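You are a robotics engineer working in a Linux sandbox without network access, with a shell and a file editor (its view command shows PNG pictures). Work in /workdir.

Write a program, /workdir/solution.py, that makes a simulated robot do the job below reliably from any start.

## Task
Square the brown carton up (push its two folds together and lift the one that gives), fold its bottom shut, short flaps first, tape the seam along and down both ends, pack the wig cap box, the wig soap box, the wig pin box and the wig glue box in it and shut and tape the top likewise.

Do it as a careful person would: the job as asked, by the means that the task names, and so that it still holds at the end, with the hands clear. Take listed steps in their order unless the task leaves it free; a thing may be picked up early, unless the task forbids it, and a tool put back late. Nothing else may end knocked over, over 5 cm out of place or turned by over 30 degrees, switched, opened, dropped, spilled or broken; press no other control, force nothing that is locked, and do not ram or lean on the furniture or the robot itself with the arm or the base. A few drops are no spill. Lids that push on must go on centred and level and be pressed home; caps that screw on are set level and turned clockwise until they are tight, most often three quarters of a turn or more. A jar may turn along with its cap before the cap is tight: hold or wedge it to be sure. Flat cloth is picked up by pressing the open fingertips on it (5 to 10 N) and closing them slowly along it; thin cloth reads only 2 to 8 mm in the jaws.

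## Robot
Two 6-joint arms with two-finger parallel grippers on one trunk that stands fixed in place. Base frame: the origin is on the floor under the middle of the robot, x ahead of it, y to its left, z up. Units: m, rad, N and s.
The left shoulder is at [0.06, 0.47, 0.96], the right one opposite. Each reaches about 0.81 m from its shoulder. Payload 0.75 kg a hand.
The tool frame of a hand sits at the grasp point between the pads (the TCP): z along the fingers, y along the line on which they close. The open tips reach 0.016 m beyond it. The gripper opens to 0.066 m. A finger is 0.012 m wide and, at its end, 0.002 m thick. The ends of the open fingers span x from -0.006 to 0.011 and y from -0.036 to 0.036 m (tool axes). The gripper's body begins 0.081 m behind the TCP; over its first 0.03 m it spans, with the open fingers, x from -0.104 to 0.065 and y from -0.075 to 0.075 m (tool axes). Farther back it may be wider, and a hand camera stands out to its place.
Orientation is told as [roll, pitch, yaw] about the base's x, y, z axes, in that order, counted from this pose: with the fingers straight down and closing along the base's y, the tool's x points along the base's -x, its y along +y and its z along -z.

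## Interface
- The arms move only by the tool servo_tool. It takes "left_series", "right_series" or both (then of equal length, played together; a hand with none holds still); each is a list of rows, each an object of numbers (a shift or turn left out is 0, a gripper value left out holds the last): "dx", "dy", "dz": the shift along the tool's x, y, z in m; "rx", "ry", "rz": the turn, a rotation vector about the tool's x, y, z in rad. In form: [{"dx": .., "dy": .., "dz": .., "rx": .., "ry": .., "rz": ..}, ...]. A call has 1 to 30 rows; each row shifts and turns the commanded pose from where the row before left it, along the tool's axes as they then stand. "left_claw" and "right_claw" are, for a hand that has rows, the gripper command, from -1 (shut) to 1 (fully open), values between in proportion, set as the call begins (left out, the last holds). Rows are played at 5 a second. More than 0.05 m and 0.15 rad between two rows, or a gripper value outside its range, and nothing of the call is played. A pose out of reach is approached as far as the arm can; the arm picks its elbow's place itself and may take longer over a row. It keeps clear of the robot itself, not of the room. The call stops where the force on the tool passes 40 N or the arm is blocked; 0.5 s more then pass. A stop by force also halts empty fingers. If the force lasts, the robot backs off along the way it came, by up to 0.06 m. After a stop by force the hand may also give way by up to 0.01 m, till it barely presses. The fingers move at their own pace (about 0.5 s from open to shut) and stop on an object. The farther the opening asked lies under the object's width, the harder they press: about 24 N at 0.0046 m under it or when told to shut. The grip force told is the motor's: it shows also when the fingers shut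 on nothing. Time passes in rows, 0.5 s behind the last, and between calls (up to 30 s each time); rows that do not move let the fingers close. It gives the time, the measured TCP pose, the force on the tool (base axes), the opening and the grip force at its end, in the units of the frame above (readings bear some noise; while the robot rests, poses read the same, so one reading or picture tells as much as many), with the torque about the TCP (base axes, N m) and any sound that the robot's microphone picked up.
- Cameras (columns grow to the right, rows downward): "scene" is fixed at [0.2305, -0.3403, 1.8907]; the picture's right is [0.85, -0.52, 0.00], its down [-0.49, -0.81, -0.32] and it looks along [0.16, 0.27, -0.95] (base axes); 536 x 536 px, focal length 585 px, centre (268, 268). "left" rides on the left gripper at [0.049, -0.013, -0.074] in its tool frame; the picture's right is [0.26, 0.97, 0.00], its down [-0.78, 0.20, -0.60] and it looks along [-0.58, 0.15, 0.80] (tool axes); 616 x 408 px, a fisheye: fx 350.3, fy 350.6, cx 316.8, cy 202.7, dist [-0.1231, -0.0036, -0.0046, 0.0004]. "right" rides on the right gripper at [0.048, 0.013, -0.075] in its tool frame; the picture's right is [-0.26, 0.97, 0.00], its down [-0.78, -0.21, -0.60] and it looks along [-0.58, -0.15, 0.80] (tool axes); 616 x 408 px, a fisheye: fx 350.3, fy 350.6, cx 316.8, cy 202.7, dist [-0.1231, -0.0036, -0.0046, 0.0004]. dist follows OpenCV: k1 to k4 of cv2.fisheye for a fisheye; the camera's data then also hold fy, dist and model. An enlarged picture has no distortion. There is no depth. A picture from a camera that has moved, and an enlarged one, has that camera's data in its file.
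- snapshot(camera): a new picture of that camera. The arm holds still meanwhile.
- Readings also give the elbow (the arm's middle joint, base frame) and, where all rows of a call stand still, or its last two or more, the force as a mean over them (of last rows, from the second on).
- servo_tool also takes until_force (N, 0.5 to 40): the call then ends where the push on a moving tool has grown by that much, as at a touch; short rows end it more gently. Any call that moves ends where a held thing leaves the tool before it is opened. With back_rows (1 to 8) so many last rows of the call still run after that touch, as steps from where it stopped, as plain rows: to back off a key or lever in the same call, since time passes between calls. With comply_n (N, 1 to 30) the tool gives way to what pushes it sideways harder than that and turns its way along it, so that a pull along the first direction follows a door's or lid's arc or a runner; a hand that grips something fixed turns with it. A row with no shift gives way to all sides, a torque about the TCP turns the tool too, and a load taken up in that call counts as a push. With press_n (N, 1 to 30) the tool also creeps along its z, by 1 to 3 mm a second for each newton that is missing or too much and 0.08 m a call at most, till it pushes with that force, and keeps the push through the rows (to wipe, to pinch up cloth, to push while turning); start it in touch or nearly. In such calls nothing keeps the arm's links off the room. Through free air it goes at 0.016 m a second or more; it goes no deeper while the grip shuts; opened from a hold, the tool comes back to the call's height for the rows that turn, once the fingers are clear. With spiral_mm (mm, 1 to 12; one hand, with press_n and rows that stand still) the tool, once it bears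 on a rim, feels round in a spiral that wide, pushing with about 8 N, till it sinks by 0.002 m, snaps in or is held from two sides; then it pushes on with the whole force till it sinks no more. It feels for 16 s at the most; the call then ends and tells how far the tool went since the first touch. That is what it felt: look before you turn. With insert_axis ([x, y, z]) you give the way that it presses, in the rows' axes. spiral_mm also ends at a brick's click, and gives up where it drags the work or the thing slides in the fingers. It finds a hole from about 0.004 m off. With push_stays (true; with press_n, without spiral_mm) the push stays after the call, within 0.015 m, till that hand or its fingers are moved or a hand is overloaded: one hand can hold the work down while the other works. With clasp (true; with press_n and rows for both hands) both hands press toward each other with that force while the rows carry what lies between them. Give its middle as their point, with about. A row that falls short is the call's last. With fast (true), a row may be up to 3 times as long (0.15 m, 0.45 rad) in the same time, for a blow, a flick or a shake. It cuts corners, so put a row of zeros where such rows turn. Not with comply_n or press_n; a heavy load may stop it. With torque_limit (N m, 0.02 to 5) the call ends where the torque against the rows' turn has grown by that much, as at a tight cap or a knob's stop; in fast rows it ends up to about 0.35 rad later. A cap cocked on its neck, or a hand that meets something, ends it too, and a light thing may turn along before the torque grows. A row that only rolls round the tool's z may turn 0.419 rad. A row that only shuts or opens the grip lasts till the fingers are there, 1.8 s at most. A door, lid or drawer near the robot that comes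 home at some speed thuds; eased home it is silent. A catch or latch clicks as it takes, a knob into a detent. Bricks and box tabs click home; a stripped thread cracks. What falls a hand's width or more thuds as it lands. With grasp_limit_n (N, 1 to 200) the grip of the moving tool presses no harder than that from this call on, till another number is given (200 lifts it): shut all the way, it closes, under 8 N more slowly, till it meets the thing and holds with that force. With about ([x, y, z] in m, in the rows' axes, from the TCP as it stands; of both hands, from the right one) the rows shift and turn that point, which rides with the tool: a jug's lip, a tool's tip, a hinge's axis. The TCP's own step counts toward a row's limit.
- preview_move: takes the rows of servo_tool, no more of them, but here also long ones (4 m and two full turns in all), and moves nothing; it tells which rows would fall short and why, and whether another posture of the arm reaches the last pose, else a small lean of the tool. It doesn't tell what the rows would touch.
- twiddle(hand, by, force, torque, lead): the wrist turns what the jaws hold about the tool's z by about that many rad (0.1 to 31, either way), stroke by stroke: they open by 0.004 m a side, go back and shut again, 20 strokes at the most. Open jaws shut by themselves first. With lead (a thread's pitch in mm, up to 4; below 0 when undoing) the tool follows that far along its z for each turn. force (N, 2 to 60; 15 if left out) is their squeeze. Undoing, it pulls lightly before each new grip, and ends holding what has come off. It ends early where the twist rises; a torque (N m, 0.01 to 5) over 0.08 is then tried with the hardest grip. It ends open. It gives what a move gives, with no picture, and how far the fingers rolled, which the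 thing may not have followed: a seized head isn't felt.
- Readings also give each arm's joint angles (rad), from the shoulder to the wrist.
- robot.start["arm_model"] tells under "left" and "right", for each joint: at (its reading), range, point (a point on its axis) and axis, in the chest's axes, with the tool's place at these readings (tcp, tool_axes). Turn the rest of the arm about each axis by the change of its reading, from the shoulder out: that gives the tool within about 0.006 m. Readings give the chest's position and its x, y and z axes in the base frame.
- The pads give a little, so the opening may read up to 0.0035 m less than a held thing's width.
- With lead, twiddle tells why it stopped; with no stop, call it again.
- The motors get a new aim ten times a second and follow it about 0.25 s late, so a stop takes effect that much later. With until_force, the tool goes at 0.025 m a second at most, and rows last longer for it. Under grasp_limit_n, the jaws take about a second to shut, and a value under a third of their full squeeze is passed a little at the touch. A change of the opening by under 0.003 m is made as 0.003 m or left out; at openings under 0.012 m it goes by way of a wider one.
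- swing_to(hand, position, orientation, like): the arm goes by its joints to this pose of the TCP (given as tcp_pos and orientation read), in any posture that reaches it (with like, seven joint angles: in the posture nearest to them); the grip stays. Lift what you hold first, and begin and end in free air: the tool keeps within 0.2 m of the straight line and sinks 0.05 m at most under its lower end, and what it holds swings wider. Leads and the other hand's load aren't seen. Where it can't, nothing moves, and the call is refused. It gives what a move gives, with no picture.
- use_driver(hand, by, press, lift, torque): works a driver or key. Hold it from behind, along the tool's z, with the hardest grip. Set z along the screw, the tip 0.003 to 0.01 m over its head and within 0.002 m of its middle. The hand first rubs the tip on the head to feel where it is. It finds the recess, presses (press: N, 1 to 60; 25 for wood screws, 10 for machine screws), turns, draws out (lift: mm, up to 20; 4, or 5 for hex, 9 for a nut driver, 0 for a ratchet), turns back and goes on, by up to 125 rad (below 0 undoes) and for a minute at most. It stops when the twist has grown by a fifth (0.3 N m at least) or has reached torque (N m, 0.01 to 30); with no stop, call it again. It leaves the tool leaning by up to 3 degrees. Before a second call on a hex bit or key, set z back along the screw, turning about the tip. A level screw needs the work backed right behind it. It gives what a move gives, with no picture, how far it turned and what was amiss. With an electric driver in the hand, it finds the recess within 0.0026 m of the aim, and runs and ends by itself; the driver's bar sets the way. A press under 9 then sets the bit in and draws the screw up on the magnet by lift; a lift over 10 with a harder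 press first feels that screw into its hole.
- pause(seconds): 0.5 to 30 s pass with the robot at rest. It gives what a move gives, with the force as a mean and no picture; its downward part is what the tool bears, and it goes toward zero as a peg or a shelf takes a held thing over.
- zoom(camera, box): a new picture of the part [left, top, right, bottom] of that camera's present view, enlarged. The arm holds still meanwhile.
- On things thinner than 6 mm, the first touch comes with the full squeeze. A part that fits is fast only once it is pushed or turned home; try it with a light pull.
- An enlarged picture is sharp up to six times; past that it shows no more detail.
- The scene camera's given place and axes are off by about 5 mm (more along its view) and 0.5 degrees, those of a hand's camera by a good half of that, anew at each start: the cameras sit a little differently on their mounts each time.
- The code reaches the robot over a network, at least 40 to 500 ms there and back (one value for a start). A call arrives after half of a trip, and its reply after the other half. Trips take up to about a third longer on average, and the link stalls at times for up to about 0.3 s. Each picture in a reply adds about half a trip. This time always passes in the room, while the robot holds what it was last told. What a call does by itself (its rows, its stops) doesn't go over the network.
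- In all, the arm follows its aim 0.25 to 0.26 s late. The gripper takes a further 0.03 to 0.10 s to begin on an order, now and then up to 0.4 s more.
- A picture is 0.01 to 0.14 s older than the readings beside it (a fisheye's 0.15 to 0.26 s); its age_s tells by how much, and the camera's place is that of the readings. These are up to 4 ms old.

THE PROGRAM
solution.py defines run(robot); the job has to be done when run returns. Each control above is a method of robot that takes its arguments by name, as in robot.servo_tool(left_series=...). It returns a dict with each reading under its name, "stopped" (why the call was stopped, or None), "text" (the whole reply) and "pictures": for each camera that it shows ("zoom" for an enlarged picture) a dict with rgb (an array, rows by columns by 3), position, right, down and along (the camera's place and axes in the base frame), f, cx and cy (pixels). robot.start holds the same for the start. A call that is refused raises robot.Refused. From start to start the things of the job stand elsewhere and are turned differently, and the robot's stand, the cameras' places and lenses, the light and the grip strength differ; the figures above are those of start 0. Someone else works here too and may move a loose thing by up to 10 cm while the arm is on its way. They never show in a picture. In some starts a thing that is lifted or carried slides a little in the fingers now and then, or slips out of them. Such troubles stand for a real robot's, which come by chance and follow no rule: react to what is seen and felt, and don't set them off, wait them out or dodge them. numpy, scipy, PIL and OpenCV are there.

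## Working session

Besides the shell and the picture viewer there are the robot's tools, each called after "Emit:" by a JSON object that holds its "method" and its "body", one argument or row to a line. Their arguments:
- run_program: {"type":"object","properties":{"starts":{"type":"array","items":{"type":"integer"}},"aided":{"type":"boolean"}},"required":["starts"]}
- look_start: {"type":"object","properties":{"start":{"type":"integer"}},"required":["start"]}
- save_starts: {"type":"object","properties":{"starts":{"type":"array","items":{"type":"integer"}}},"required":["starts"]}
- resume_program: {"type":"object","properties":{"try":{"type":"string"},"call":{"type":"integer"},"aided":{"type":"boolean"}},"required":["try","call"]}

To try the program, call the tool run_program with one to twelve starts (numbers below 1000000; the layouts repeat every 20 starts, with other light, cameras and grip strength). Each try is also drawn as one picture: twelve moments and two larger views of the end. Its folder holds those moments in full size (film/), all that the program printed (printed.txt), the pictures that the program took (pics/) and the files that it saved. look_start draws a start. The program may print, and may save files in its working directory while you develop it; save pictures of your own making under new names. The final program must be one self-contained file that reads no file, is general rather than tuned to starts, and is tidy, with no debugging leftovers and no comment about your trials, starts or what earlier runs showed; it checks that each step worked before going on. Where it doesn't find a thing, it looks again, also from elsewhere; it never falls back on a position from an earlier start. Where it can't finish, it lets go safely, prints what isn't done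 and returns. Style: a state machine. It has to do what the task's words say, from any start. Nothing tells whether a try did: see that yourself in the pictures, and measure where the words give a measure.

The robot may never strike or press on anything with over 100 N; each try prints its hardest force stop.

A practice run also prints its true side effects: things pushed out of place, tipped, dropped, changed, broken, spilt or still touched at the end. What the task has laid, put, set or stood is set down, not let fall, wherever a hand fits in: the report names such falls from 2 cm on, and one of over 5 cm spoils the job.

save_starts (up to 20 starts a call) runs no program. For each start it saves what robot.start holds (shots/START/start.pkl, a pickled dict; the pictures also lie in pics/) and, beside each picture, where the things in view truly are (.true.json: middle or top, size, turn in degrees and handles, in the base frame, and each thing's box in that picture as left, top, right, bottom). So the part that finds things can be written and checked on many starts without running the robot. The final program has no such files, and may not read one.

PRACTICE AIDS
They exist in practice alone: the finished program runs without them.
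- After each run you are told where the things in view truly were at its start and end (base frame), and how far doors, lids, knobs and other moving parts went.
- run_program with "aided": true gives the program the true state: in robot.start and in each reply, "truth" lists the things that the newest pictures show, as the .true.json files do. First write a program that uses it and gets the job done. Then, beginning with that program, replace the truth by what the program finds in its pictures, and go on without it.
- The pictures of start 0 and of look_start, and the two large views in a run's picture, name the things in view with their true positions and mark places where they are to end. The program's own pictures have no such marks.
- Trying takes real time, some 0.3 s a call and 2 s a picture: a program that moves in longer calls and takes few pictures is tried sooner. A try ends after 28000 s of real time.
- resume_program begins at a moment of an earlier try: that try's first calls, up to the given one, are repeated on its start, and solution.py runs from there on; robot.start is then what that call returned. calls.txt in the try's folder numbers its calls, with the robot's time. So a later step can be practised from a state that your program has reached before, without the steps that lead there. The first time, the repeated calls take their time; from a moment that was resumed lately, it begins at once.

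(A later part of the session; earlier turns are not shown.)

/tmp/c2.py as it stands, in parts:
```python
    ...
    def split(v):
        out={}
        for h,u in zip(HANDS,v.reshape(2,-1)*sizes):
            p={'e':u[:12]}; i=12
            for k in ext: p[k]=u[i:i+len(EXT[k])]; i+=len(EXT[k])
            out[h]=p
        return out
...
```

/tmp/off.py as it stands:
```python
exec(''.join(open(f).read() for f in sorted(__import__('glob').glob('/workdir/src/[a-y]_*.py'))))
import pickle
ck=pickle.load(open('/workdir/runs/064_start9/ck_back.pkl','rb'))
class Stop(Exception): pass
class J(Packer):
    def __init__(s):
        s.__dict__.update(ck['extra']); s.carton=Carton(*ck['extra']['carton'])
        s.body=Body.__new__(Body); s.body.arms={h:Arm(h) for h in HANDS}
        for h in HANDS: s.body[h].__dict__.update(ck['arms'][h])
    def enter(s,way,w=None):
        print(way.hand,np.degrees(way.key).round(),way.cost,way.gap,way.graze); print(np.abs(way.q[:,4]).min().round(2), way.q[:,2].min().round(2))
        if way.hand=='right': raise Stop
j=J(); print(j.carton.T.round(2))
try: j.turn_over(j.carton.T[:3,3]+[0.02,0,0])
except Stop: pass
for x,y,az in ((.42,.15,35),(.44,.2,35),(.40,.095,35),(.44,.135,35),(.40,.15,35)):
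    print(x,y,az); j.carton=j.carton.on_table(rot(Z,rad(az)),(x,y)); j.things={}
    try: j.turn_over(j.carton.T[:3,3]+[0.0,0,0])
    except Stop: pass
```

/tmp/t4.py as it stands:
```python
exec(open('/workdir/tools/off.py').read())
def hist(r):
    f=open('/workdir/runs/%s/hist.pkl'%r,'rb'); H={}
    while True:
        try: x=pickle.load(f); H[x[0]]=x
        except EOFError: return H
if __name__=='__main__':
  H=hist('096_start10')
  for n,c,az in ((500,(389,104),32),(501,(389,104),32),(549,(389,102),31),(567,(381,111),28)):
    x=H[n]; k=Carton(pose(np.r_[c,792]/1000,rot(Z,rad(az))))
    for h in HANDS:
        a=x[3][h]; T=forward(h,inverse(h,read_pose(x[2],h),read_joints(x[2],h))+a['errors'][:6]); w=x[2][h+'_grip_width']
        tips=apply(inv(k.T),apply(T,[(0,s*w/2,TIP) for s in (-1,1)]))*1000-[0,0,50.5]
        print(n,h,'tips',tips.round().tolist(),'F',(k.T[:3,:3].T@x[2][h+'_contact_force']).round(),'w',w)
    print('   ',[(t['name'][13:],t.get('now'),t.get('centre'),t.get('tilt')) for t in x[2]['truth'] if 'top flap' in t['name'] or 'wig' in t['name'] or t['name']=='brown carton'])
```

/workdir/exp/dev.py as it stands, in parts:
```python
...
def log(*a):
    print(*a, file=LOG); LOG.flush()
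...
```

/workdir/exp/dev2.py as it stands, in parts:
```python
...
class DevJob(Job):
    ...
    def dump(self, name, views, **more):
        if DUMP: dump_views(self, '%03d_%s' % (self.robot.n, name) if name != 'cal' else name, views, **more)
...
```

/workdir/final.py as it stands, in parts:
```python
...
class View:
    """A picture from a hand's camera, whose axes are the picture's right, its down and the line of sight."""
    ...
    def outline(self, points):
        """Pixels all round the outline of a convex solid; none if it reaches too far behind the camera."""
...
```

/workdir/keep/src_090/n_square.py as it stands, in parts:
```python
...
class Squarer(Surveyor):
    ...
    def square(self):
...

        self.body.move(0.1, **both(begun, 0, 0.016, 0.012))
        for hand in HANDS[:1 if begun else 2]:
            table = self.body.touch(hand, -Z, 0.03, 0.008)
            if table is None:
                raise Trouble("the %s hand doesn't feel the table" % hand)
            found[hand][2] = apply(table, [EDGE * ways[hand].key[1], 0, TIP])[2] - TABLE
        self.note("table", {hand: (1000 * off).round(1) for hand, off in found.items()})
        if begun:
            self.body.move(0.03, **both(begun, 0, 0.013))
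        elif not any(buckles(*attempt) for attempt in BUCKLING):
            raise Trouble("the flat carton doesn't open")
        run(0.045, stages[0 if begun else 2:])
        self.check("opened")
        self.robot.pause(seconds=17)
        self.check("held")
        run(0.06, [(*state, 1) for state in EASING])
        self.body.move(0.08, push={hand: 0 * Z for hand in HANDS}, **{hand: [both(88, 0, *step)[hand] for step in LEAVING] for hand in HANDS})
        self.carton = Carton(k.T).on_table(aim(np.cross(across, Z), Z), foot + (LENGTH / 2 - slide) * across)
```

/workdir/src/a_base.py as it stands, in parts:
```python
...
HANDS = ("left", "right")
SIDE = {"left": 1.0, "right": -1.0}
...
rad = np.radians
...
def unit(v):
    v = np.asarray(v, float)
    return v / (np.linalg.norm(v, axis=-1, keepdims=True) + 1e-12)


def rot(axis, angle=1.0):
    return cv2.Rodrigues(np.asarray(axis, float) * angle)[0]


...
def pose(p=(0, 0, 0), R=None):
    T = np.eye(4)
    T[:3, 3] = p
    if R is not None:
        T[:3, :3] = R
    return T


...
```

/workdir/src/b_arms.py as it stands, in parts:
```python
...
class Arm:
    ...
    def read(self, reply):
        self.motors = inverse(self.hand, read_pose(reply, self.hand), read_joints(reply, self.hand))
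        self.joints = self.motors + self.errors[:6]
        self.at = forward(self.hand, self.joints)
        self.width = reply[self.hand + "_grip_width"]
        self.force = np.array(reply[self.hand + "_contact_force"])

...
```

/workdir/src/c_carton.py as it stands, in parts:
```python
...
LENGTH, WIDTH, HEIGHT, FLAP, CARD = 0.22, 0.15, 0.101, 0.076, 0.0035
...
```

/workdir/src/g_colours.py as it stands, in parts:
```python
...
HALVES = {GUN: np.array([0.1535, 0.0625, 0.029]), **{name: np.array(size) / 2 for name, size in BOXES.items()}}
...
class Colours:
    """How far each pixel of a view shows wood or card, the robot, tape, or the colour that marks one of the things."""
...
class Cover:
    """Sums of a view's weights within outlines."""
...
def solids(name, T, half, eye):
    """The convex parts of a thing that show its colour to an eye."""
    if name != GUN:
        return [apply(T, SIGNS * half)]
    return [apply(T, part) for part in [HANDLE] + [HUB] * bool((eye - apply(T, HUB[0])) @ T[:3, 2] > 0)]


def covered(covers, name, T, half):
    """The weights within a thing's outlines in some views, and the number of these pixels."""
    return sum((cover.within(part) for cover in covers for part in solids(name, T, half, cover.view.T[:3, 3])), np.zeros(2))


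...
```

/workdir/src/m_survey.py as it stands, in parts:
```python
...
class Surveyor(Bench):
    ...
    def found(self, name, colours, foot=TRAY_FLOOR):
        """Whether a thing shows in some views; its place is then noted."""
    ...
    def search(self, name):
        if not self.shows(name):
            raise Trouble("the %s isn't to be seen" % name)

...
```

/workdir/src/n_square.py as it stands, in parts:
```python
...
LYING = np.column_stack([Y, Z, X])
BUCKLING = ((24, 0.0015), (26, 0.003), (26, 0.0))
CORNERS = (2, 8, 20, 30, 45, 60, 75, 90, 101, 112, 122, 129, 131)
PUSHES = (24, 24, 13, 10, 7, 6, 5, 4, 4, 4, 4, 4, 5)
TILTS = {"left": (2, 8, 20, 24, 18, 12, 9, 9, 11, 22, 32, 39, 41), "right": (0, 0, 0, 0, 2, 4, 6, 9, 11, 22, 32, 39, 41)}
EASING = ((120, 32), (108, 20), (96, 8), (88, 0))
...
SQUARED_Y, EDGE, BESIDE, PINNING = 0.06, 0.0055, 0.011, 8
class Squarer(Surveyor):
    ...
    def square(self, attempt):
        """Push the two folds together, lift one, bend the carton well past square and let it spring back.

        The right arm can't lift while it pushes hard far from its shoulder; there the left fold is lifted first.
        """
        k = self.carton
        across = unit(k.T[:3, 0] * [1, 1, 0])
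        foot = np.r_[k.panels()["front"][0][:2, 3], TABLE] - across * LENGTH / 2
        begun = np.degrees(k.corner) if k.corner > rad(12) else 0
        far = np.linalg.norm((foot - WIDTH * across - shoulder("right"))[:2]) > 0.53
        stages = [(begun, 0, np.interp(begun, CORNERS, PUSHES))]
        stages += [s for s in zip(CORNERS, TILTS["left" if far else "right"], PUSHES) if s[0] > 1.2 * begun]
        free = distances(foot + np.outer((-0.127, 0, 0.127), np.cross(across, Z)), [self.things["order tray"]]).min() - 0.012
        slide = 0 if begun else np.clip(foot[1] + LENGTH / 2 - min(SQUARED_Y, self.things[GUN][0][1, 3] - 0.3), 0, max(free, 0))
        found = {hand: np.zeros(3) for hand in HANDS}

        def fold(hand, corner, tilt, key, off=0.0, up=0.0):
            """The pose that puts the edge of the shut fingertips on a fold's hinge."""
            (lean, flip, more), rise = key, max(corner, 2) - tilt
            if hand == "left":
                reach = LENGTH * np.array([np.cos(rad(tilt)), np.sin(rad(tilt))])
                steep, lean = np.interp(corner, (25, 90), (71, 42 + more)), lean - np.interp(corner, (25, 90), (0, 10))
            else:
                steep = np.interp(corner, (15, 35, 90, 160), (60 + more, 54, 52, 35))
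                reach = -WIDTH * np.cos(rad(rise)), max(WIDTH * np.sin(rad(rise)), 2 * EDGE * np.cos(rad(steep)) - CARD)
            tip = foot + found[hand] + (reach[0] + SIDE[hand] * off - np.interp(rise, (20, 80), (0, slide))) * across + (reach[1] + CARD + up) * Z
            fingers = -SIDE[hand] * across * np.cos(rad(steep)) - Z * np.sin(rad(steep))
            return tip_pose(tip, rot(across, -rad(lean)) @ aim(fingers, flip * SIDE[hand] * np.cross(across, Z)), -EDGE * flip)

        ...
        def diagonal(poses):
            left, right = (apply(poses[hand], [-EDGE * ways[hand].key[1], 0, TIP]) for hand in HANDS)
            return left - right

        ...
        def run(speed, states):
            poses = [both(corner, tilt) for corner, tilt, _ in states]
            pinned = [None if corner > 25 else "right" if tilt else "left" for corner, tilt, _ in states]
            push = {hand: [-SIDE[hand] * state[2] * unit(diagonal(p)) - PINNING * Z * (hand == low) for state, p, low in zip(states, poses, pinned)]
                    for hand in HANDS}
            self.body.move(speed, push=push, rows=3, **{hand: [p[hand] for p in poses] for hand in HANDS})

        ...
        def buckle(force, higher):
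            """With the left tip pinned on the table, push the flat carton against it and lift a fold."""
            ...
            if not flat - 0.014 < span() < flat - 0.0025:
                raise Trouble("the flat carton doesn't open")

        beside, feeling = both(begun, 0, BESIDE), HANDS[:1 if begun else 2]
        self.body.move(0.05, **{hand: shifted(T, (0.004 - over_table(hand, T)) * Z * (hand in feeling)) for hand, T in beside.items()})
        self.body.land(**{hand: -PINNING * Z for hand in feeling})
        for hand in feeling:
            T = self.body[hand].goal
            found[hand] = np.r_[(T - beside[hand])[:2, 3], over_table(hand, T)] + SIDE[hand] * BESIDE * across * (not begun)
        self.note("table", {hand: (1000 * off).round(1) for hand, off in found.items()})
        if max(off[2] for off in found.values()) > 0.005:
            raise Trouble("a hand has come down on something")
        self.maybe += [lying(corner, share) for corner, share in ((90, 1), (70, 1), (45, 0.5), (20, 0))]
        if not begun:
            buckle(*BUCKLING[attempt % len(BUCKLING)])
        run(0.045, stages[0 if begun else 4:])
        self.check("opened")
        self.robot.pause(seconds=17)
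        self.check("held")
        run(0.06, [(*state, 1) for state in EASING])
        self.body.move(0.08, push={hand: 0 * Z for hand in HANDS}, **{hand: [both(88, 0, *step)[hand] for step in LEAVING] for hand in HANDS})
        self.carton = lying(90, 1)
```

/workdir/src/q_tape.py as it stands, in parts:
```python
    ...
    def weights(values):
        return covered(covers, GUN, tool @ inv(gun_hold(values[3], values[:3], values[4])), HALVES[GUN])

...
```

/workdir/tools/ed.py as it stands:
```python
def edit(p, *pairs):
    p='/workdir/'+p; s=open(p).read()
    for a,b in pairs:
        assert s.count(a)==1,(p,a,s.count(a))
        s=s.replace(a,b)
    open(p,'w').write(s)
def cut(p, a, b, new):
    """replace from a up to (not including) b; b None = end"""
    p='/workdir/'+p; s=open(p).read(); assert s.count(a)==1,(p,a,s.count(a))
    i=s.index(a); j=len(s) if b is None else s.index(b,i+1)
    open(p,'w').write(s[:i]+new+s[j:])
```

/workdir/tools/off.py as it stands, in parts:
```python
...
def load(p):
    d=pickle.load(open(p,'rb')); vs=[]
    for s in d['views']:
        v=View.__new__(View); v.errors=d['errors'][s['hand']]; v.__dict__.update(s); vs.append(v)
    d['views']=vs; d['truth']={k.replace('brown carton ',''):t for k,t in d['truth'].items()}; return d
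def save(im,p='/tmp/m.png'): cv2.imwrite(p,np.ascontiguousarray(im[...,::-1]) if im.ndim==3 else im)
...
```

```bash
cd /workdir; C=1 P=1 python3 tools/sl.py 100_start28 58 130 | grep -v -E "^  (left|right) \([0-9], [0-9]+\) cost" | cut -c1-210;  C=1 P=1 python3 tools/sl.py 100_start26 58 130 | grep -v -E "^  (left|right) \([0-9], [0-9]+\) cost" | cut -c1-210
```

```text
===== 100_start28 
drag@58 
  left 0 cost 0.4 gap 91 graze inf travel left 1.3 2 look@64 
square_up@72 
  left (15, -1, 8) cost 3.0 gap 26 graze 6 travel left 1.3 2 
  right (0, 1, 8) cost 1.2 gap 22 graze 32 travel right 1.1 2 
  table {'left': ([-2.3, 11.2, -0.2]), 'right': ([ -1.1, -13.3,   1.4])} 
  [81] pressed L m 0,0,0 w0 R m 0,0,-3 w0 | true 393,146,746 az88 ez 10,0,0 co2 fl 0,0,0,0 **TROUBLE a move was stopped: stopped in row 9 (right hand): force at 40 N (the** retreat@82 look@85 
square_up@92 
  left (15, -1, 8) cost 2.8 gap 26 graze 6 travel left 1.3 2 
  right (0, 1, 0) cost 0.6 gap 17 graze 32 travel right 1.2 2 
  table {'left': ([-1.6, 10.6, -0.5]), 'right': ([  1. , -11.3,   2. ])} 
  [104] pressed L m -11,-25,1 w0 R m -20,26,11 w0 | true 392,130,746 az90 ez 10,0,0 co2 fl 0,0,0,0 **TROUBLE the fingertips don't bear on the folds** retreat@104 look@107 
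square_up@114 
  left (15, -1, 8) cost 3.3 gap 27 graze 6 travel left 1.3 2 
  right (0, 1, 8) cost 1.2 gap 19 graze 32 travel right 1.3 2 
  table {'left': ([-3.5, 11.6, -0.1]), 'right': ([ -1.4, -10.4,   1.5])} 
  [123] pressed L m 0,1,0 w0 R m 1,0,-1 w0 | true 393,139,746 az90 ez 10,0,0 co2 fl 0,0,0,0 
  span 369.1 363.2 {'left': ([-3.5, 11.6, -0.1]), 'right': ([-1.4, 12.7,  1.5])} 
  [124] opening L m 0,1,1 w0 R m -2,1,0 w0 | true 394,133,783 az90 ez 10,0,0 co21 fl 0,0,0,0 
  [126] opened L m -3,-3,2 w0 R m -2,3,2 w0 | true 392,42,893 az90 ez 10,0,0 co135 fl 0,0,0,0 
  [127] held L m -3,-3,2 w0 R m -2,3,2 w0 | true 393,41,896 az-180 ez 10,0,0 co135 fl 0,0,0,0 look@129 
===== 100_start26 
drag@58 
  left 0 cost 0.4 gap 76 graze inf travel left 1.3 2 look@64 
square_up@72 
  left (15, -1, 8) cost 3.6 gap 14 graze 6 travel left 1.3 2 
  right (0, 1, 8) cost 1.3 gap 18 graze 32 travel right 1.2 2 
  table {'left': ([-2.4, 10.8, -1.2]), 'right': ([ -0.4, -12.4,   0.2])} 
  [81] pressed L m 1,0,0 w0 R m 1,0,-2 w0 | true 385,194,746 az90 ez 10,0,0 co2 fl 0,0,0,0 **TROUBLE a move was stopped: stopped in row 7 (right hand): force at 40 N (the** retreat@82 look@85 
drag@92 
  left 0 cost 0.5 gap 91 graze inf travel left 1.3 2 look@98 
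square_up@105 
  left (15, -1, 8) cost 3.5 gap 14 graze 6 travel left 1.3 2 
  right (0, 1, 8) cost 1.4 gap 18 graze 32 travel right 1.1 2 
  table {'left': ([-2.6, 10.9, -1.2]), 'right': ([  0.4, -12.8,  -0.1])} 
  [117] pressed L m 0,0,0 w0 R m 0,0,-3 w0 | true 386,198,746 az90 ez 10,0,0 co2 fl 0,0,0,0 
  span 368.3 362.4 {'left': ([-2.6, 10.9, -1.2]), 'right': ([ 0.4, 12.4,  2.9])} 
  [118] opening L m 1,1,0 w0 R m -4,1,-2 w0 | true 387,193,782 az90 ez 10,0,0 co21 fl 0,0,0,0 
  [120] opened L m -2,-2,-1 w0 R m -3,3,-1 w0 | true 386,74,892 az90 ez 10,0,0 co135 fl 0,0,0,0 
  [121] held L m -2,-2,-1 w0 R m -3,3,-1 w0 | true 387,72,894 az90 ez 10,0,0 co135 fl 0,0,0,0 look@123 
stand_up@130 
  right ((0.66), 1, (-0.78), -1, -0.04) cost 12.8 gap 6 graze inf travel right 1.5 2 
  pinched 0.0036
```

```bash
cd /workdir; ls runs/100_start23/film; python3 - <<'EOF'
exec(open('/tmp/t4.py').read().split("if __name__")[0])
H=hist('100_start23')
for n in (140,141,142,143):
    x=H[n]
    print(n,[(t['name'][13:],t.get('now'),t.get('centre'),t.get('yaw'),t.get('tilt')) for t in x[2]['truth'] if 'wall' in t['name'] or t['name']=='brown carton'])
    print(x[2]['text'][:700].replace('\n',' | '))
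EOF
```

```text
00_0s.png
01_19s.png
02_31s.png
03_50s.png
04_89s.png
05_103s.png
06_124s.png
07_160s.png
08_212s.png
09_255s.png
10_298s.png
11_335s.png
140 [('', None, [0.414, 0.286, 0.779], -92.0, 20), ('right wall', 22.5, [0.408, 0.107, 0.745], None, None), ('left wall', 22.5, [0.415, 0.314, 0.823], None, None), ('back wall', 157.5, [0.409, 0.135, 0.79], None, None)]
time: 248.1 | left_tcp_pos: [0.408, 0.404, 0.8299] | left_orientation: [-0.291, 0.311, 1.431] | left_contact_force: [-0.8, 14.0, -7.6] | left_wrist_torque: [0.26, -0.37, 0.25] | left_grip_width: 0.0 | left_grip_force: 16.3 | left_joint angles: [0.0, 0.175, 0.0, 2.286, 0.714, 0.531, 0.88] | left_elbow: [0.1711, 0.4701, 1.2452] | right_tcp_pos: [0.4056, 0.0271, 0.761] | right_orientation: [0.009, -0.469, 1.48] | right_contact_force: [15.4, 2.3, -0.8] | right_wrist_torque: [-0.51, 0.15, 0.17] | right_grip_width: 0.0 | right_grip_force: 18.9 | right_joint angles: [0.876, 0.915, 0.0, 1.206, 0.435, 0.679, -0.901] | right_elbow: [0.2352, -0.2591, 1.096] | left joints allow a turn about the tool's z of: [3.84, -2.094] | right joints a
141 [('', None, [0.427, 0.122, 0.833], -83.0, 23), ('right wall', 55.0, [0.458, -0.003, 0.938], None, None), ('left wall', 55.0, [0.432, 0.208, 0.871], None, None), ('back wall', 125.0, [0.463, 0.083, 0.976], None, None)]
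time: 254.9 | left_tcp_pos: [0.4068, 0.2455, 0.8058] | left_orientation: [-0.142, 0.674, 1.447] | left_contact_force: [-0.2, 9.0, -15.2] | left_wrist_torque: [0.27, -0.3, 0.36] | left_grip_width: 0.0 | left_grip_force: 16.2 | left_joint angles: [0.288, 0.429, 0.0, 2.114, 1.183, 0.686, 0.796] | left_elbow: [0.232, 0.419, 1.208] | right_tcp_pos: [0.4094, -0.0011, 0.9026] | right_orientation: [0.023, -0.737, 1.466] | right_contact_force: [7.1, -1.0, 6.3] | right_wrist_torque: [-0.14, 0.26, 0.35] | right_grip_width: 0.0 | right_grip_force: 18.6 | right_joint angles: [0.778, 0.553, 0.0, 1.478, 0.791, 0.674, -1.222] | right_elbow: [0.2079, -0.324, 1.1841] | left joints allow a turn about the tool's z of: [3.84, -2.269] | right joint
142 [('', None, [0.441, 0.113, 0.866], -87.0, 15), ('right wall', 66.9, [0.466, -0.031, 0.926], None, None), ('left wall', 66.9, [0.456, 0.192, 0.94], None, None), ('back wall', 113.1, [0.481, 0.048, 1.0], None, None)]
time: 257.8 | left_tcp_pos: [0.4272, 0.2398, 0.8814] | left_orientation: [-0.16, 0.655, 1.508] | left_contact_force: [0.4, 2.3, 5.0] | left_wrist_torque: [0.04, 0.0, 0.02] | left_grip_width: 0.0 | left_grip_force: 0.1 | left_joint angles: [0.305, 0.257, 0.0, 2.032, 0.948, 0.738, 1.176] | left_elbow: [0.188, 0.43, 1.2351] | right_tcp_pos: [0.4268, -0.0231, 0.8952] | right_orientation: [0.011, -0.801, 1.443] | right_contact_force: [-2.5, -3.5, -1.2] | right_wrist_torque: [0.15, 0.17, 0.05] | right_grip_width: 0.0 | right_grip_force: 18.7 | right_joint angles: [0.714, 0.541, 0.0, 1.56, 0.972, 0.63, -1.428] | right_elbow: [0.215, -0.3352, 1.1859] | left joints allow a turn about the tool's z of: [4.189, -1.745] | right joints allo
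143 [('', None, [0.441, 0.113, 0.866], -87.0, 15), ('right wall', 66.8, [0.466, -0.031, 0.926], None, None), ('left wall', 66.8, [0.456, 0.192, 0.94], None, None), ('back wall', 113.2, [0.481, 0.048, 1.0], None, None)]
time: 258.8 | left_tcp_pos: [0.427, 0.2398, 0.881] | left_orientation: [-0.159, 0.655, 1.508] | left_contact_force: [0.2, 1.6, 5.3] | left_mean force: [0.88, 1.91, 4.41] | left_wrist_torque: [0.01, 0.07, -0.06] | left_grip_width: 0.0 | left_grip_force: 0.1 | left_joint angles: [0.305, 0.257, 0.0, 2.033, 0.948, 0.738, 1.176] | left_elbow: [0.188, 0.43, 1.2351] | right_tcp_pos: [0.4268, -0.0231, 0.8953] | right_orientation: [0.012, -0.801, 1.442] | right_contact_force: [-2.2, -3.8, -1.3] | right_mean force: [-2.0, -3.48, -1.01] | right_wrist_torque: [0.15, 0.13, 0.04] | right_grip_width: 0.0 | right_grip_force: 18.7 | right_joint angles: [0.716, 0.541, 0.0, 1.56, 0.97, 0.63, -1.428] | right_elbow: [0.215, -0.3352, 1.1859] | left j
```

View /workdir/runs/100_start23/film.png

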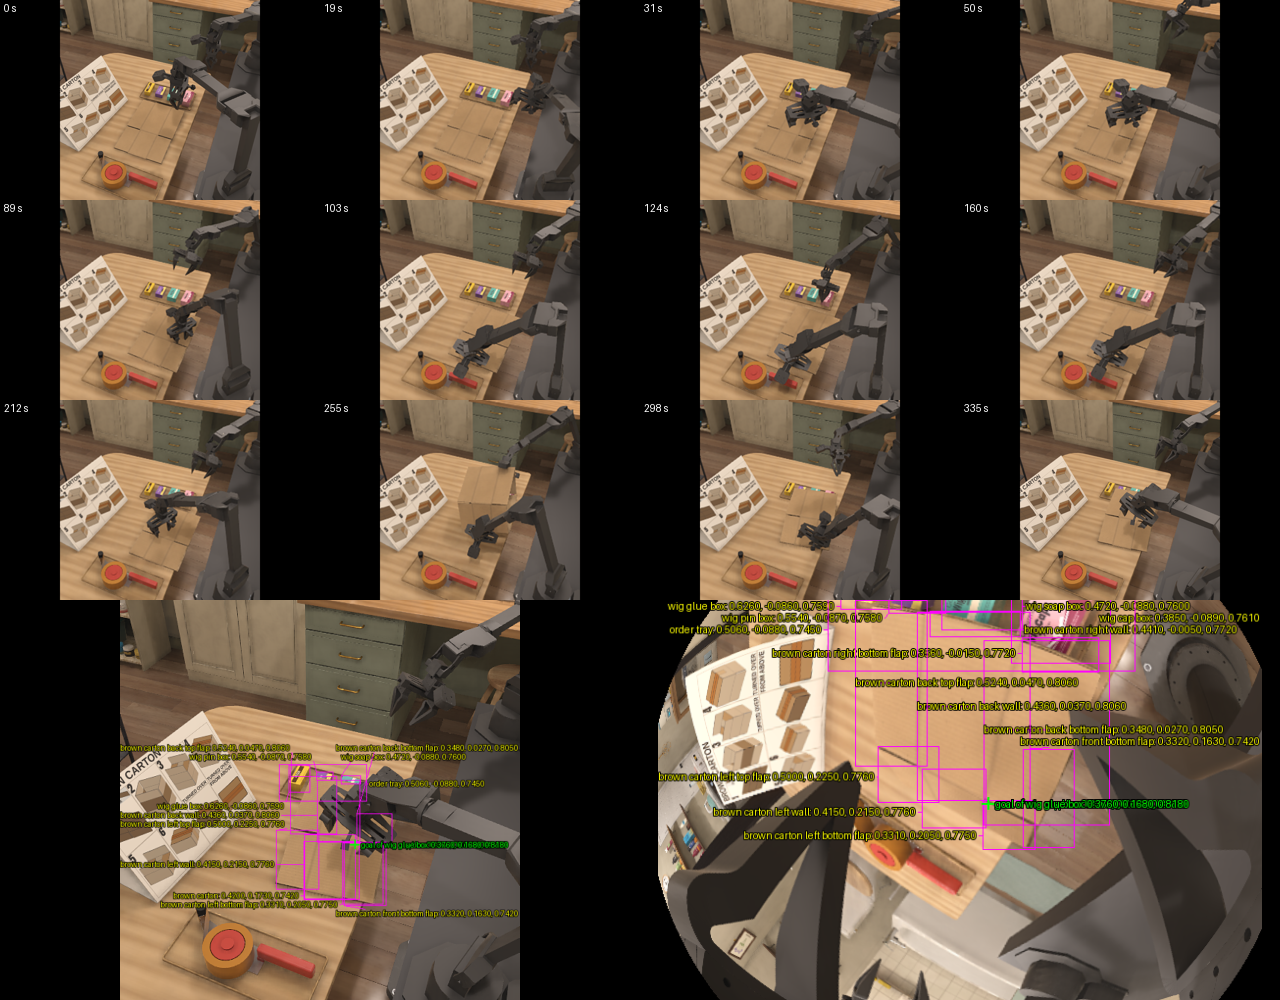

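```bash
cd /workdir; python3 -c "
from PIL import Image
im=Image.open('runs/100_start23/film/09_255s.png'); print(im.size); w,h=im.size
im.crop((int(w*.2),int(h*.1),int(w*.85),int(h*.9))).resize((int(w*.65*900/(h*.8)),900)).save('/tmp/m.png')"
```

```text
(640, 400)
```

View /tmp/m.png

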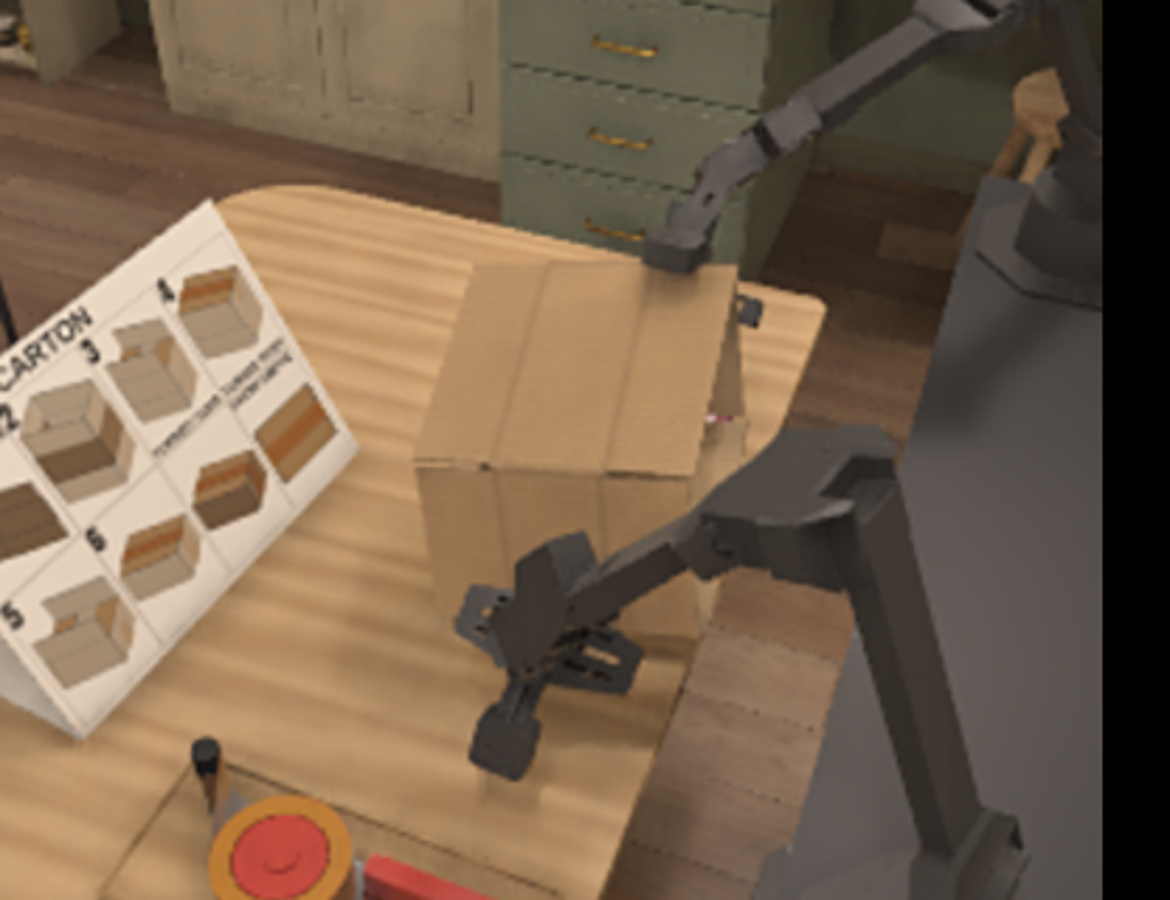

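```bash
cd /workdir; python3 - <<'EOF'
import glob,re
for d in sorted(glob.glob('runs/09[4-6]_*')+glob.glob('runs/100_*')):
    L=open(d+'/log.txt').read().split('STATE ')
    for s in L:
        if s.startswith('square_up'):
            key=re.search(r'right (\(.*?\)) cost (\S+).*?\[(.*?)\]',s); t=re.search(r"table (.*)",s)
            t=re.findall(r'-?\d+\.\d*',t.group(1)) if t else []
            p=re.search(r'pressed L m (\S+) w0 R m (\S+) w0 \| true (\S+)',s); o=re.search(r'opening L m (\S+) w0 R m (\S+) w0',s); op=re.search(r'opened L m (\S+) w0 R m (\S+) w0.*?(co\d+)',s); tr=re.search('TROUBLE (.*)',s)
            print(d[5:],key and key.group(1),'tz',t[2::3],'pressed',p and p.groups()[1:],'opening',o and o.group(2),'opened',op and op.groups(),tr and tr.group(1)[:52])
EOF
```

```text
095_start0 (0, 1, 8) tz ['1.2', '0.6'] pressed ('-2,1,-1', '419,67,747') opening -1,2,1 opened ('1,-2,9', '1,0,0', 'co134') None
095_start13 (0, 1, 0) tz ['1.6', '1.8'] pressed ('-1,1,-1', '402,77,747') opening 0,1,3 opened ('0,-3,7', '0,-1,0', 'co133') None
095_start2 (0, 1, 8) tz ['0.4', '0.'] pressed ('-2,1,-1', '420,-27,746') opening 0,2,1 opened ('1,-3,9', '1,-1,0', 'co133') None
095_start3 (0, 1, 8) tz ['-2.1', '0.6'] pressed ('1,0,-3', '419,210,746') opening -3,0,-2 opened ('-2,-4,0', '-2,2,1', 'co135') None
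095_start6 (0, 1, 8) tz ['-1.', '0.3'] pressed ('-1,0,-6', '383,194,747') opening -1,1,-1 opened None a move was stopped: stopped in row 10 (left hand): t
095_start6 (0, 1, 0) tz ['1.6', '0.'] pressed None opening None opened None a move was stopped: stopped in row 3 (left hand): th
095_start6 (0, 1, 0) tz ['1.3', '0.'] pressed None opening None opened ('-2,-3,2', '-1,1,3', 'co133') None
095_start9 (0, 1, 8) tz ['1.2', '1.9'] pressed ('-3,4,-3', '400,106,746') opening -3,4,-2 opened ('-4,-3,1', '-2,3,2', 'co134') None
096_start0 (0, 1, 8) tz ['1.5', '0.7'] pressed ('-3,1,-1', '414,69,747') opening 0,2,2 opened ('2,-2,8', '1,-1,0', 'co133') None
096_start1 (0, 1, 0) tz ['-2.', '-0.8'] pressed ('2,0,-2', '414,90,747') opening 1,1,4 opened ('-2,-4,0', '-2,3,0', 'co135') None
096_start10 (0, 1, 8) tz ['2.6', '2.'] pressed ('-1,2,-1', '396,121,747') opening -4,2,0 opened ('2,-2,7', '2,0,0', 'co132') None
096_start12 (0, 1, 8) tz ['3.1', '1.9'] pressed ('-2,3,-1', '400,104,747') opening -2,4,3 opened ('-3,-4,3', '-1,4,2', 'co134') None
096_start3 (0, 1, 8) tz ['-2.', '-1.'] pressed ('2,0,-2', '408,213,746') opening -3,1,-1 opened ('-2,-2,0', '-1,3,2', 'co134') None
096_start5 (0, 1, 8) tz ['-0.9', '1.3'] pressed ('4,1,-2', '414,74,746') opening 1,1,3 opened ('-2,-2,1', '-2,3,1', 'co135') None
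096_start6 (0, 1, 8) tz ['-1.3', '0.2'] pressed ('2,0,-2', '387,192,746') opening None opened None a move was stopped: stopped in row 9 (right hand): t
096_start6 (0, 1, 8) tz ['-1.4', '0.1'] pressed ('0,0,-3', '391,195,746') opening -3,1,-3 opened ('-3,-3,0', '-2,3,0', 'co135') None
096_start9 (0, 1, 8) tz ['1.3', '1.7'] pressed ('-3,4,-3', '400,104,746') opening -3,2,-2 opened ('-3,-3,1', '-2,4,1', 'co134') None
100_start21 (0, 1, 0) tz ['0.', '-1.'] pressed ('-1,1,-1', '414,83,747') opening 0,1,2 opened ('2,-3,6', '0,0,0', 'co135') None
100_start23 (0, 1, 8) tz ['-1.5', '-0.9'] pressed ('1,1,-1', '410,211,746') opening None opened None a move was stopped: stopped in row 6 (right hand): t
100_start23 (0, 1, 8) tz ['-1.4', '-0.6'] pressed ('-25,33,15', '411,198,746') opening None opened None the fingertips don't bear on the folds
100_start23 (0, 1, 8) tz ['-1.5', '-0.6'] pressed ('1,0,-4', '412,216,747') opening 0,1,1 opened None a move was stopped: stopped in row 11 (left hand): t
100_start23 (10, 1, 0) tz ['0.7', '0.'] pressed None opening None opened None a move was stopped: stopped in row 3 (left hand): th
100_start25 (0, 1, 8) tz ['-0.7', '1.5'] pressed ('1,0,-2', '411,71,746') opening 1,1,3 opened ('-4,-3,2', '-2,3,0', 'co135') None
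100_start26 (0, 1, 8) tz ['-1.2', '0.2'] pressed ('1,0,-2', '385,194,746') opening None opened None a move was stopped: stopped in row 7 (right hand): t
100_start26 (0, 1, 8) tz ['-1.2', '-0.1'] pressed ('0,0,-3', '386,198,746') opening -4,1,-2 opened ('-2,-2,-1', '-3,3,-1', 'co135') None
100_start28 (0, 1, 8) tz ['-0.2', '1.4'] pressed ('0,0,-3', '393,146,746') opening None opened None a move was stopped: stopped in row 9 (right hand): t
100_start28 (0, 1, 0) tz ['-0.5', '2.'] pressed ('-20,26,11', '392,130,746') opening None opened None the fingertips don't bear on the folds
100_start28 (0, 1, 8) tz ['-0.1', '1.5'] pressed ('1,0,-1', '393,139,746') opening -2,1,0 opened ('-3,-3,2', '-2,3,2', 'co135') None
100_start30 (0, 1, 0) tz ['1.', '3.1'] pressed ('2,1,-2', '401,113,746') opening 1,1,2 opened ('-2,-3,1', '-2,3,0', 'co135') None
100_start34 (0, 1, 8) tz ['1.2', '0.9'] pressed ('-1,2,-2', '407,64,746') opening 0,2,2 opened ('-2,-4,-1', '-2,2,0', 'co135') None
100_start37 (0, 1, 0) tz ['1.3', '1.3'] pressed ('0,2,1', '398,62,748') opening -1,3,2 opened ('-2,-4,4', '0,0,0', 'co134') None
```

```bash
cd /workdir; cat > /tmp/e1.py <<'EOF'
exec(open('/workdir/tools/ed.py').read())
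edit('src/n_square.py',
 ("BUCKLING = ((24, 0.0015), (26, 0.003), (26, 0.0))", "BUCKLING = ((24, 0.0015), (25, 0.0005), (26, 0.002))"),
 ('"left": (2, 8, 20, 24, 18, 12,', '"left": (0, 4, 15, 20, 17, 12,'),
 ('[:2]) > 0.53', '[:2]) > 0.555'),
 ('''reach = -WIDTH * np.cos(rad(rise)), max(WIDTH * np.sin(rad(rise)), 2 * EDGE * np.cos(rad(steep)) - CARD)''',
  '''reach = WIDTH * np.array([-np.cos(rad(rise)), np.sin(rad(rise))])'''),
 ('''            pinned = [None if corner > 25 else "right" if tilt else "left" for corner, tilt, _ in states]
            push = {hand: [-SIDE[hand] * state[2] * unit(diagonal(p)) - PINNING * Z * (hand == low) for state, p, low in zip(states, poses, pinned)]
                    for hand in HANDS}
''','''            push = {hand: [-SIDE[hand] * force * unit(diagonal(p)) - PINNING * Z * (hand == "left" and corner < 25 and not tilt)
                           for (corner, tilt, force), p in zip(states, poses)] for hand in HANDS}
'''),
 (" + SIDE[hand] * BESIDE * across * (not begun)", " + SIDE[hand] * BESIDE * across"),
 ('''        if not begun:
            buckle(''', '''        if begun:
            found["right"][:2] = found["left"][:2]
        else:
            buckle('''))
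EOF
python3 /tmp/e1.py; C=1 F=1 P=1 python3 tools/sl.py 100_start26 355 480 | grep -v -E "^  (left|right) \([0-9], [0-9]+\) cost" | cut -c1-200
```

```text
===== 100_start26 
  [364] down L m -2,-1,0 w66 R m 0,2,5 w64 |  in carton -167,-158,-31 in tool 14,-1,16 yaw -91.0 tilt 0 
  [366] lifted L m -2,-1,0 w66 R m -2,0,0 w55 |  in carton -172,-160,25 in tool 13,1,16 yaw -91.0 tilt 5 
  right (18, 8) cost 6.8 gap 7 graze inf travel right 3.1 2 
  [368] over L m -2,0,0 w66 R m 0,0,0 w55 |  in carton -2,-6,169 in tool 12,1,16 yaw -85.0 tilt 18 
  [369] in L m -2,0,0 w66 R m 1,-1,-2 w55 |  in carton 1,9,13 in tool 13,0,15 yaw -85.0 tilt 22 
  [370] low L m -2,0,0 w66 R m 1,1,-1 w55 |  in carton 2,11,-13 in tool 13,-1,15 yaw -86.0 tilt 22 
  [371] let go L m -2,0,0 w66 R m 1,1,-1 w66 |  in carton 5,8,-31 in tool 21,-3,31 yaw -86.0 tilt 0 
  [372] out L m -2,0,0 w66 R m 0,1,1 w66 |  in carton 5,8,-31 in tool 88,-5,191 yaw -86.0 tilt 0 count@372 
  FOUND wig cap box 375,70,761 y94 q0.43 | true 374,68,761 y-86.0 t0 
pack@378 
  FOUND wig soap box 309,-108,760 y90 q0.76 | true 306,-109,760 y-89.0 t0 
  right (34, -8) cost 2.1 gap 21 graze inf travel right 1.4 2 
  FOUND wig soap box 308,-108,760 y91 q0.65 | true 306,-109,760 y-89.0 t0 
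  [389] down L m -2,-1,1 w66 R m -1,0,-1 w66 |  in carton -80,-162,-32 in tool 7,1,13 yaw -89.0 tilt 0 
  [391] lifted L m -2,-1,1 w66 R m -2,0,-3 w57 |  in carton -82,-162,26 in tool 8,2,12 yaw -89.0 tilt 1 
  right (18, 8) cost 6.8 gap 8 graze inf travel right 2.0 2 
  [393] over L m -2,-1,1 w66 R m 0,0,0 w55 |  in carton -2,-2,168 in tool 9,2,14 yaw -85.0 tilt 8 
  [394] in L m -2,-1,1 w66 R m -2,-1,-3 w55 |  in carton 58,16,30 in tool 9,1,13 yaw -91.0 tilt 29 
  [395] low L m -2,-1,1 w66 R m 0,0,-2 w55 |  in carton 68,16,-7 in tool 10,0,13 yaw -91.0 tilt 30 
  [396] let go L m -2,-1,1 w66 R m 2,-1,-1 w66 |  in carton 70,11,-29 in tool 20,7,33 yaw -89.0 tilt 0 
  [397] out L m -2,-1,1 w66 R m 0,1,1 w66 |  in carton 70,11,-29 in tool 81,-70,188 yaw -89.0 tilt 0 count@397 
  FOUND wig soap box 443,80,760 y92 q0.71 | true 439,78,763 y-89.0 t0 
pack@403 
  FOUND wig pin box 390,-107,758 y92 q0.44 | true 387,-109,758 y-87.0 t0 
  right (34, 0) cost 1.6 gap 24 graze inf travel right 1.0 3 
  FOUND wig pin box 407,-106,758 y100 q0.50 | true 387,-109,758 y-87.0 t0 **TROUBLE the wig pin box has been moved** retreat@414 look@417 
pack@424 
  FOUND wig pin box 389,-107,758 y92 q0.43 | true 387,-109,758 y-87.0 t0 
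  right (34, 0) cost 1.6 gap 24 graze inf travel right 1.1 3 
  FOUND wig pin box 407,-107,758 y102 q0.49 | true 387,-109,758 y-87.0 t0 **TROUBLE the wig pin box has been moved** retreat@434 look@437 
pack@444 
  FOUND wig pin box 389,-107,758 y92 q0.44 | true 387,-109,758 y-87.0 t0 
  right (34, 0) cost 1.6 gap 24 graze inf travel right 1.1 3 
  FOUND wig pin box 408,-105,758 y102 q0.50 | true 387,-109,758 y-87.0 t0 **TROUBLE the wig pin box has been moved** retreat@455 look@458 
pack@465 
  FOUND wig pin box 389,-107,758 y91 q0.45 | true 387,-109,758 y-87.0 t0 
  right (34, 0) cost 1.6 gap 24 graze inf travel right 1.1 3 
  FOUND wig pin box 407,-105,758 y103 q0.49 | true 387,-109,758 y-87.0 t0 **TROUBLE the wig pin box has been moved** retreat@475 **GIVE UP look the wig pin box has been moved** **END look taped 1 ['wi
```

```bash
cd /workdir; sed -n 28,116p src/g_colours.py; cat tools/p.py; ls runs/100_start26/v_4[01]*
```

```text
        self.marks = {name: lit * mark for name, mark in zip([GUN, *BOXES], (
            over(r - 0.25) * over(b + 0.15) * over(0.75 * r - b),
            over(r - 0.08) * over(b - 0.18) * over(b - 0.75 * r) * over(r + 0.28 - b),
            over(-0.38 - r) * over(b - 0.05) * over(raw.max(2) - 70, 20),
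            over(r + 0.15) * over(b - 0.55) * over(b - r - 0.33),
            over(-0.25 - b) * over(-0.18 * b - r)))}
        self.blue = blur(b, 1.3).astype(np.float32)
        self.orange = lit * over(-0.2 - b) * (1 - self.marks["wig glue box"])
        self.plain = lit * over(0.12 - np.abs(r)) * over(0.17 - np.abs(b))
        self.dark = np.maximum(1 - lit, over(100 - raw.max(2), 30) * over(b - 0.12) * (1 - sum(self.marks.values()).clip(0, 1)))
        self.glare = over(raw[..., 0] - 238, 12) * over(raw[..., 1] - 222, 12)

    def weights(self, name):
        """How much each pixel speaks for lying within the outline of a thing."""
        own = self.marks[name]
        if name == GUN:
            return (own - 0.6 * (1 - own) * (1 - self.dark) * (1 - self.orange)).astype(np.float32)
        others = (sum(self.marks.values()) - own).clip(0, 1)
        return (0.6 * own + (1 - self.dark) * (1 - self.glare * (1 - own)) * (0.4 - 1.1 * self.plain - 0.7 * others)).astype(np.float32)


class Cover:
    """Sums of a view's weights within outlines."""

    def __init__(self, picture, name):
        self.view = picture.view
        self.sums = np.pad(np.cumsum(np.dstack([picture.weights(name), picture.free]), 1), ((0, 0), (1, 0), (0, 0)))

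    def within(self, points):
        """The sum within the outline of a convex solid, and the number of its pixels."""
        ring = self.view.outline(points)
        if not len(ring):
            return np.zeros(2)
        ring = np.clip(ring + [0.5, 0], 0, np.array(self.sums.shape[1::-1]) - 1)
        total = np.diff(ring[:, 1]) @ read_out(self.sums, (ring[None, 1:] + ring[None, :-1]) / 2)[0]
        return total * np.sign(np.diff(ring[:, 1]) @ (ring[1:, 0] + ring[:-1, 0]))


def solids(name, T, half, eye):
    """The convex parts of a thing that show its colour to an eye."""
    if name != GUN:
        return [apply(T, SIGNS * half)]
    return [apply(T, part) for part in [HANDLE] + [HUB] * bool((eye - apply(T, HUB[0])) @ T[:3, 2] > 0)]


def covered(covers, name, T, half):
    """The weights within a thing's outlines in some views, and the number of these pixels."""
    return sum((cover.within(part) for cover in covers for part in solids(name, T, half, cover.view.T[:3, 3])), np.zeros(2))


def plan_places(z, step):
    x, y = np.meshgrid(np.arange(0.12, 0.9, step), np.arange(-0.7, 0.8, step), indexing="ij")
    return np.stack([x, y, np.full(x.shape, z)], -1)


def spot_thing(colours, name, half, foot, taken, step=0.004):
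    """Where a thing that rests at some height roughly is, going by a plan of its colour outside of some blocks."""
    places = plan_places(foot + 2 * half[2], step)
    votes = seen = 0
    for picture in colours:
        view = picture.view
        weight = ((view.T[2, 3] - TABLE) / ((places - view.T[:3, 3]) ** 2).sum(-1)) ** 2
        mark, shown = read_out(np.dstack([picture.marks[name], 1 - picture.dark]).astype(np.float32), view.pixels(places)).transpose(2, 0, 1)
        votes, seen = votes + weight * mark, seen + weight * shown
    plan, found = (votes / (seen + 1) * (distances(places, taken) > 0.01)).astype(np.float32), []
    for heading in rad(np.arange(0, 360 if name == GUN else 180, 10)):
        shape = np.zeros((81, 81), np.float32)
        for part in solids(name, pose(R=rot(Z, heading)), half, Z):
            cv2.fillConvexPoly(shape, cv2.convexHull(np.round(part[:, 1::-1] / step + 40).astype(np.int32)), 1)
        match = cv2.filter2D(plan, -1, shape / shape.sum())
        found.append((match.max(), pose(places.reshape(-1, 3)[match.argmax()] - half[2] * Z, rot(Z, heading))))
    return max(found, key=lambda top: top[0])[1]


def fit_thing(colours, name, half, guess):
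    """The pose near a guess, at its height, in which a thing fits some views best; how well it does, and its weight in all."""
    covers = [Cover(picture, name) for picture in colours]

    def made(values):
        return pose(guess[:3, 3] + [values[0], values[1], 0], rot(Z, values[2]) @ guess[:3, :3])

    def score(values):
        return covered(covers, name, made(values), half)[0]

    covers = [cover for cover in covers if covered([cover], name, guess, half)[1] > 100]
    tries = sorted((shift + turn * Z for shift in grid(0.03, 0.015) for turn in rad([0] if name == GUN else range(-60, 91, 30))), key=score)
    T = made(max((climb(score, values, np.array([0.008, 0.008, rad(8)]), 5) for values in tries[-3:]), key=lambda fit: fit[1])[0])
    weight, pixels = covered(covers, name, T, half)
    return T, weight / (pixels + 300), weight
import pickle,sys,glob,numpy as np
np.set_printoptions(precision=1,suppress=True,linewidth=200)
d=glob.glob('/workdir/runs/%s*'%sys.argv[1])[0]; a,b=int(sys.argv[2]),int(sys.argv[3]); name=sys.argv[4]; h=sys.argv[5]
f=open(d+'/hist.pkl','rb')
while True:
    try: n,k,r,arms=pickle.load(f)
    except EOFError: break
    if a<=n<=b:
        t=[t for t in r.get('truth',[]) if name in t['name']]
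        print(n,k[:6],r.get('time'),np.array(r.get(h+'_tcp_pos',[]))*1000,r.get(h+'_contact_force'),r.get(h+'_grip_width'),[(x['centre'],x['yaw'],x.get('tilt')) for x in t])
runs/100_start26/v_401_soap.pkl
runs/100_start26/v_403_look.pkl
runs/100_start26/v_408_pin.pkl
runs/100_start26/v_414_pin.pkl
```

```bash
cd /workdir; cat tools/off.py; cat > tools/bx.py <<'EOF'
# bx.py RUN dump... : picture + weights + fitted (red) / true (green) outline -> /tmp/m.png
exec(open('/workdir/tools/off.py').read())
from PIL import Image
rows=[]
for n in sys.argv[2:]:
    d=pickle.load(open('/workdir/runs/%s/v_%s.pkl'%(sys.argv[1],n),'rb')); v=View.__new__(View); v.__dict__.update(d['views'][0]); name=d['name_']
    c=Colours(v); w=c.weights(name); a=v.rgb.copy(); b=np.clip(np.dstack([-w,w,0*w])*255,0,255).astype(np.uint8)
    t=d['truth'][name]; TT=pose(t['centre'],rot(Z,rad(t['yaw'])))
    for T,col in ((d['T'],(255,0,0)),(TT,(0,255,255))):
        for part in solids(name,T,HALVES[name],v.T[:3,3]):
            for im in (a,b): cv2.polylines(im,[v.outline(part).round().astype(np.int32)],True,col)
        print(n,covered([Cover(c,name)],name,T,HALVES[name]))
    rows.append(np.hstack([a,b]))
Image.fromarray(np.vstack(rows)).save('/tmp/m.png')
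EOF
python3 tools/bx.py 100_start26 414_pin
```

```text
# offline access to the sources and to dumped views
import sys,glob,pickle,time
exec(''.join(open(f).read() for f in sorted(glob.glob('/workdir/src/[a-y]_*.py'))))
np.set_printoptions(precision=3,suppress=True,linewidth=200)
def load(p):
    d=pickle.load(open(p,'rb')); vs=[]
    for s in d['views']:
        v=View.__new__(View); v.errors=d['errors'][s['hand']]; v.__dict__.update(s); vs.append(v)
    d['views']=vs; d['truth']={k.replace('brown carton ',''):t for k,t in d['truth'].items()}; return d
def save(im,p='/tmp/m.png'): cv2.imwrite(p,np.ascontiguousarray(im[...,::-1]) if im.ndim==3 else im)
def tile(ims,c):
    ims=list(ims)+[np.zeros_like(ims[0])]*(-len(ims)%c); return np.vstack([np.hstack(ims[i:i+c]) for i in range(0,len(ims),c)])
def draw(v,blocks,col=(0,255,0),im=None):
    im=v.rgb.copy() if im is None else im; p,s=rims(blocks,v.T[:3,3]); ok=in_sight(p,v.T[:3,3],blocks)
    for a in v.pixels(p[ok]): cv2.circle(im,tuple(int(x*8) for x in a),6,col,-1,cv2.LINE_AA,3)
    return im
def kdiff(a,b):
    return '%s az %.1f co %.1f fl %s'%(((a.T[:3,3]-b.T[:3,3])*1000).round(1),np.degrees(wrap(np.arctan2(a.T[1,0],a.T[0,0])-np.arctan2(b.T[1,0],b.T[0,0]))),np.degrees(a.corner-b.corner),np.degrees(a.flaps-b.flaps)[4:].round())
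def cal(s):
    f=(glob.glob('/workdir/keep/d*/%d_v_cal.pkl'%s)+glob.glob('/workdir/keep/cal_%d.pkl'%s))[0]; d=load(f)
    G={h:white_balance([v for v in d['views'] if v.hand==h]) for h in HANDS}
    for v in d['views']: v.gains=G[v.hand]
    return d
def tpose(t): return pose(t['centre'],rot(Z,rad(t['yaw'])))
def tdiff(a,b,period=360): return '%s %.1f'%(((a[:3,3]-b[:3,3])*1000).round(1),np.degrees(wrap(np.arctan2(a[1,0],a[0,0])-np.arctan2(b[1,0],b[0,0]),rad(period))))
414_pin [13948.387 27496.683]
414_pin [13030.469 25404.172]
```

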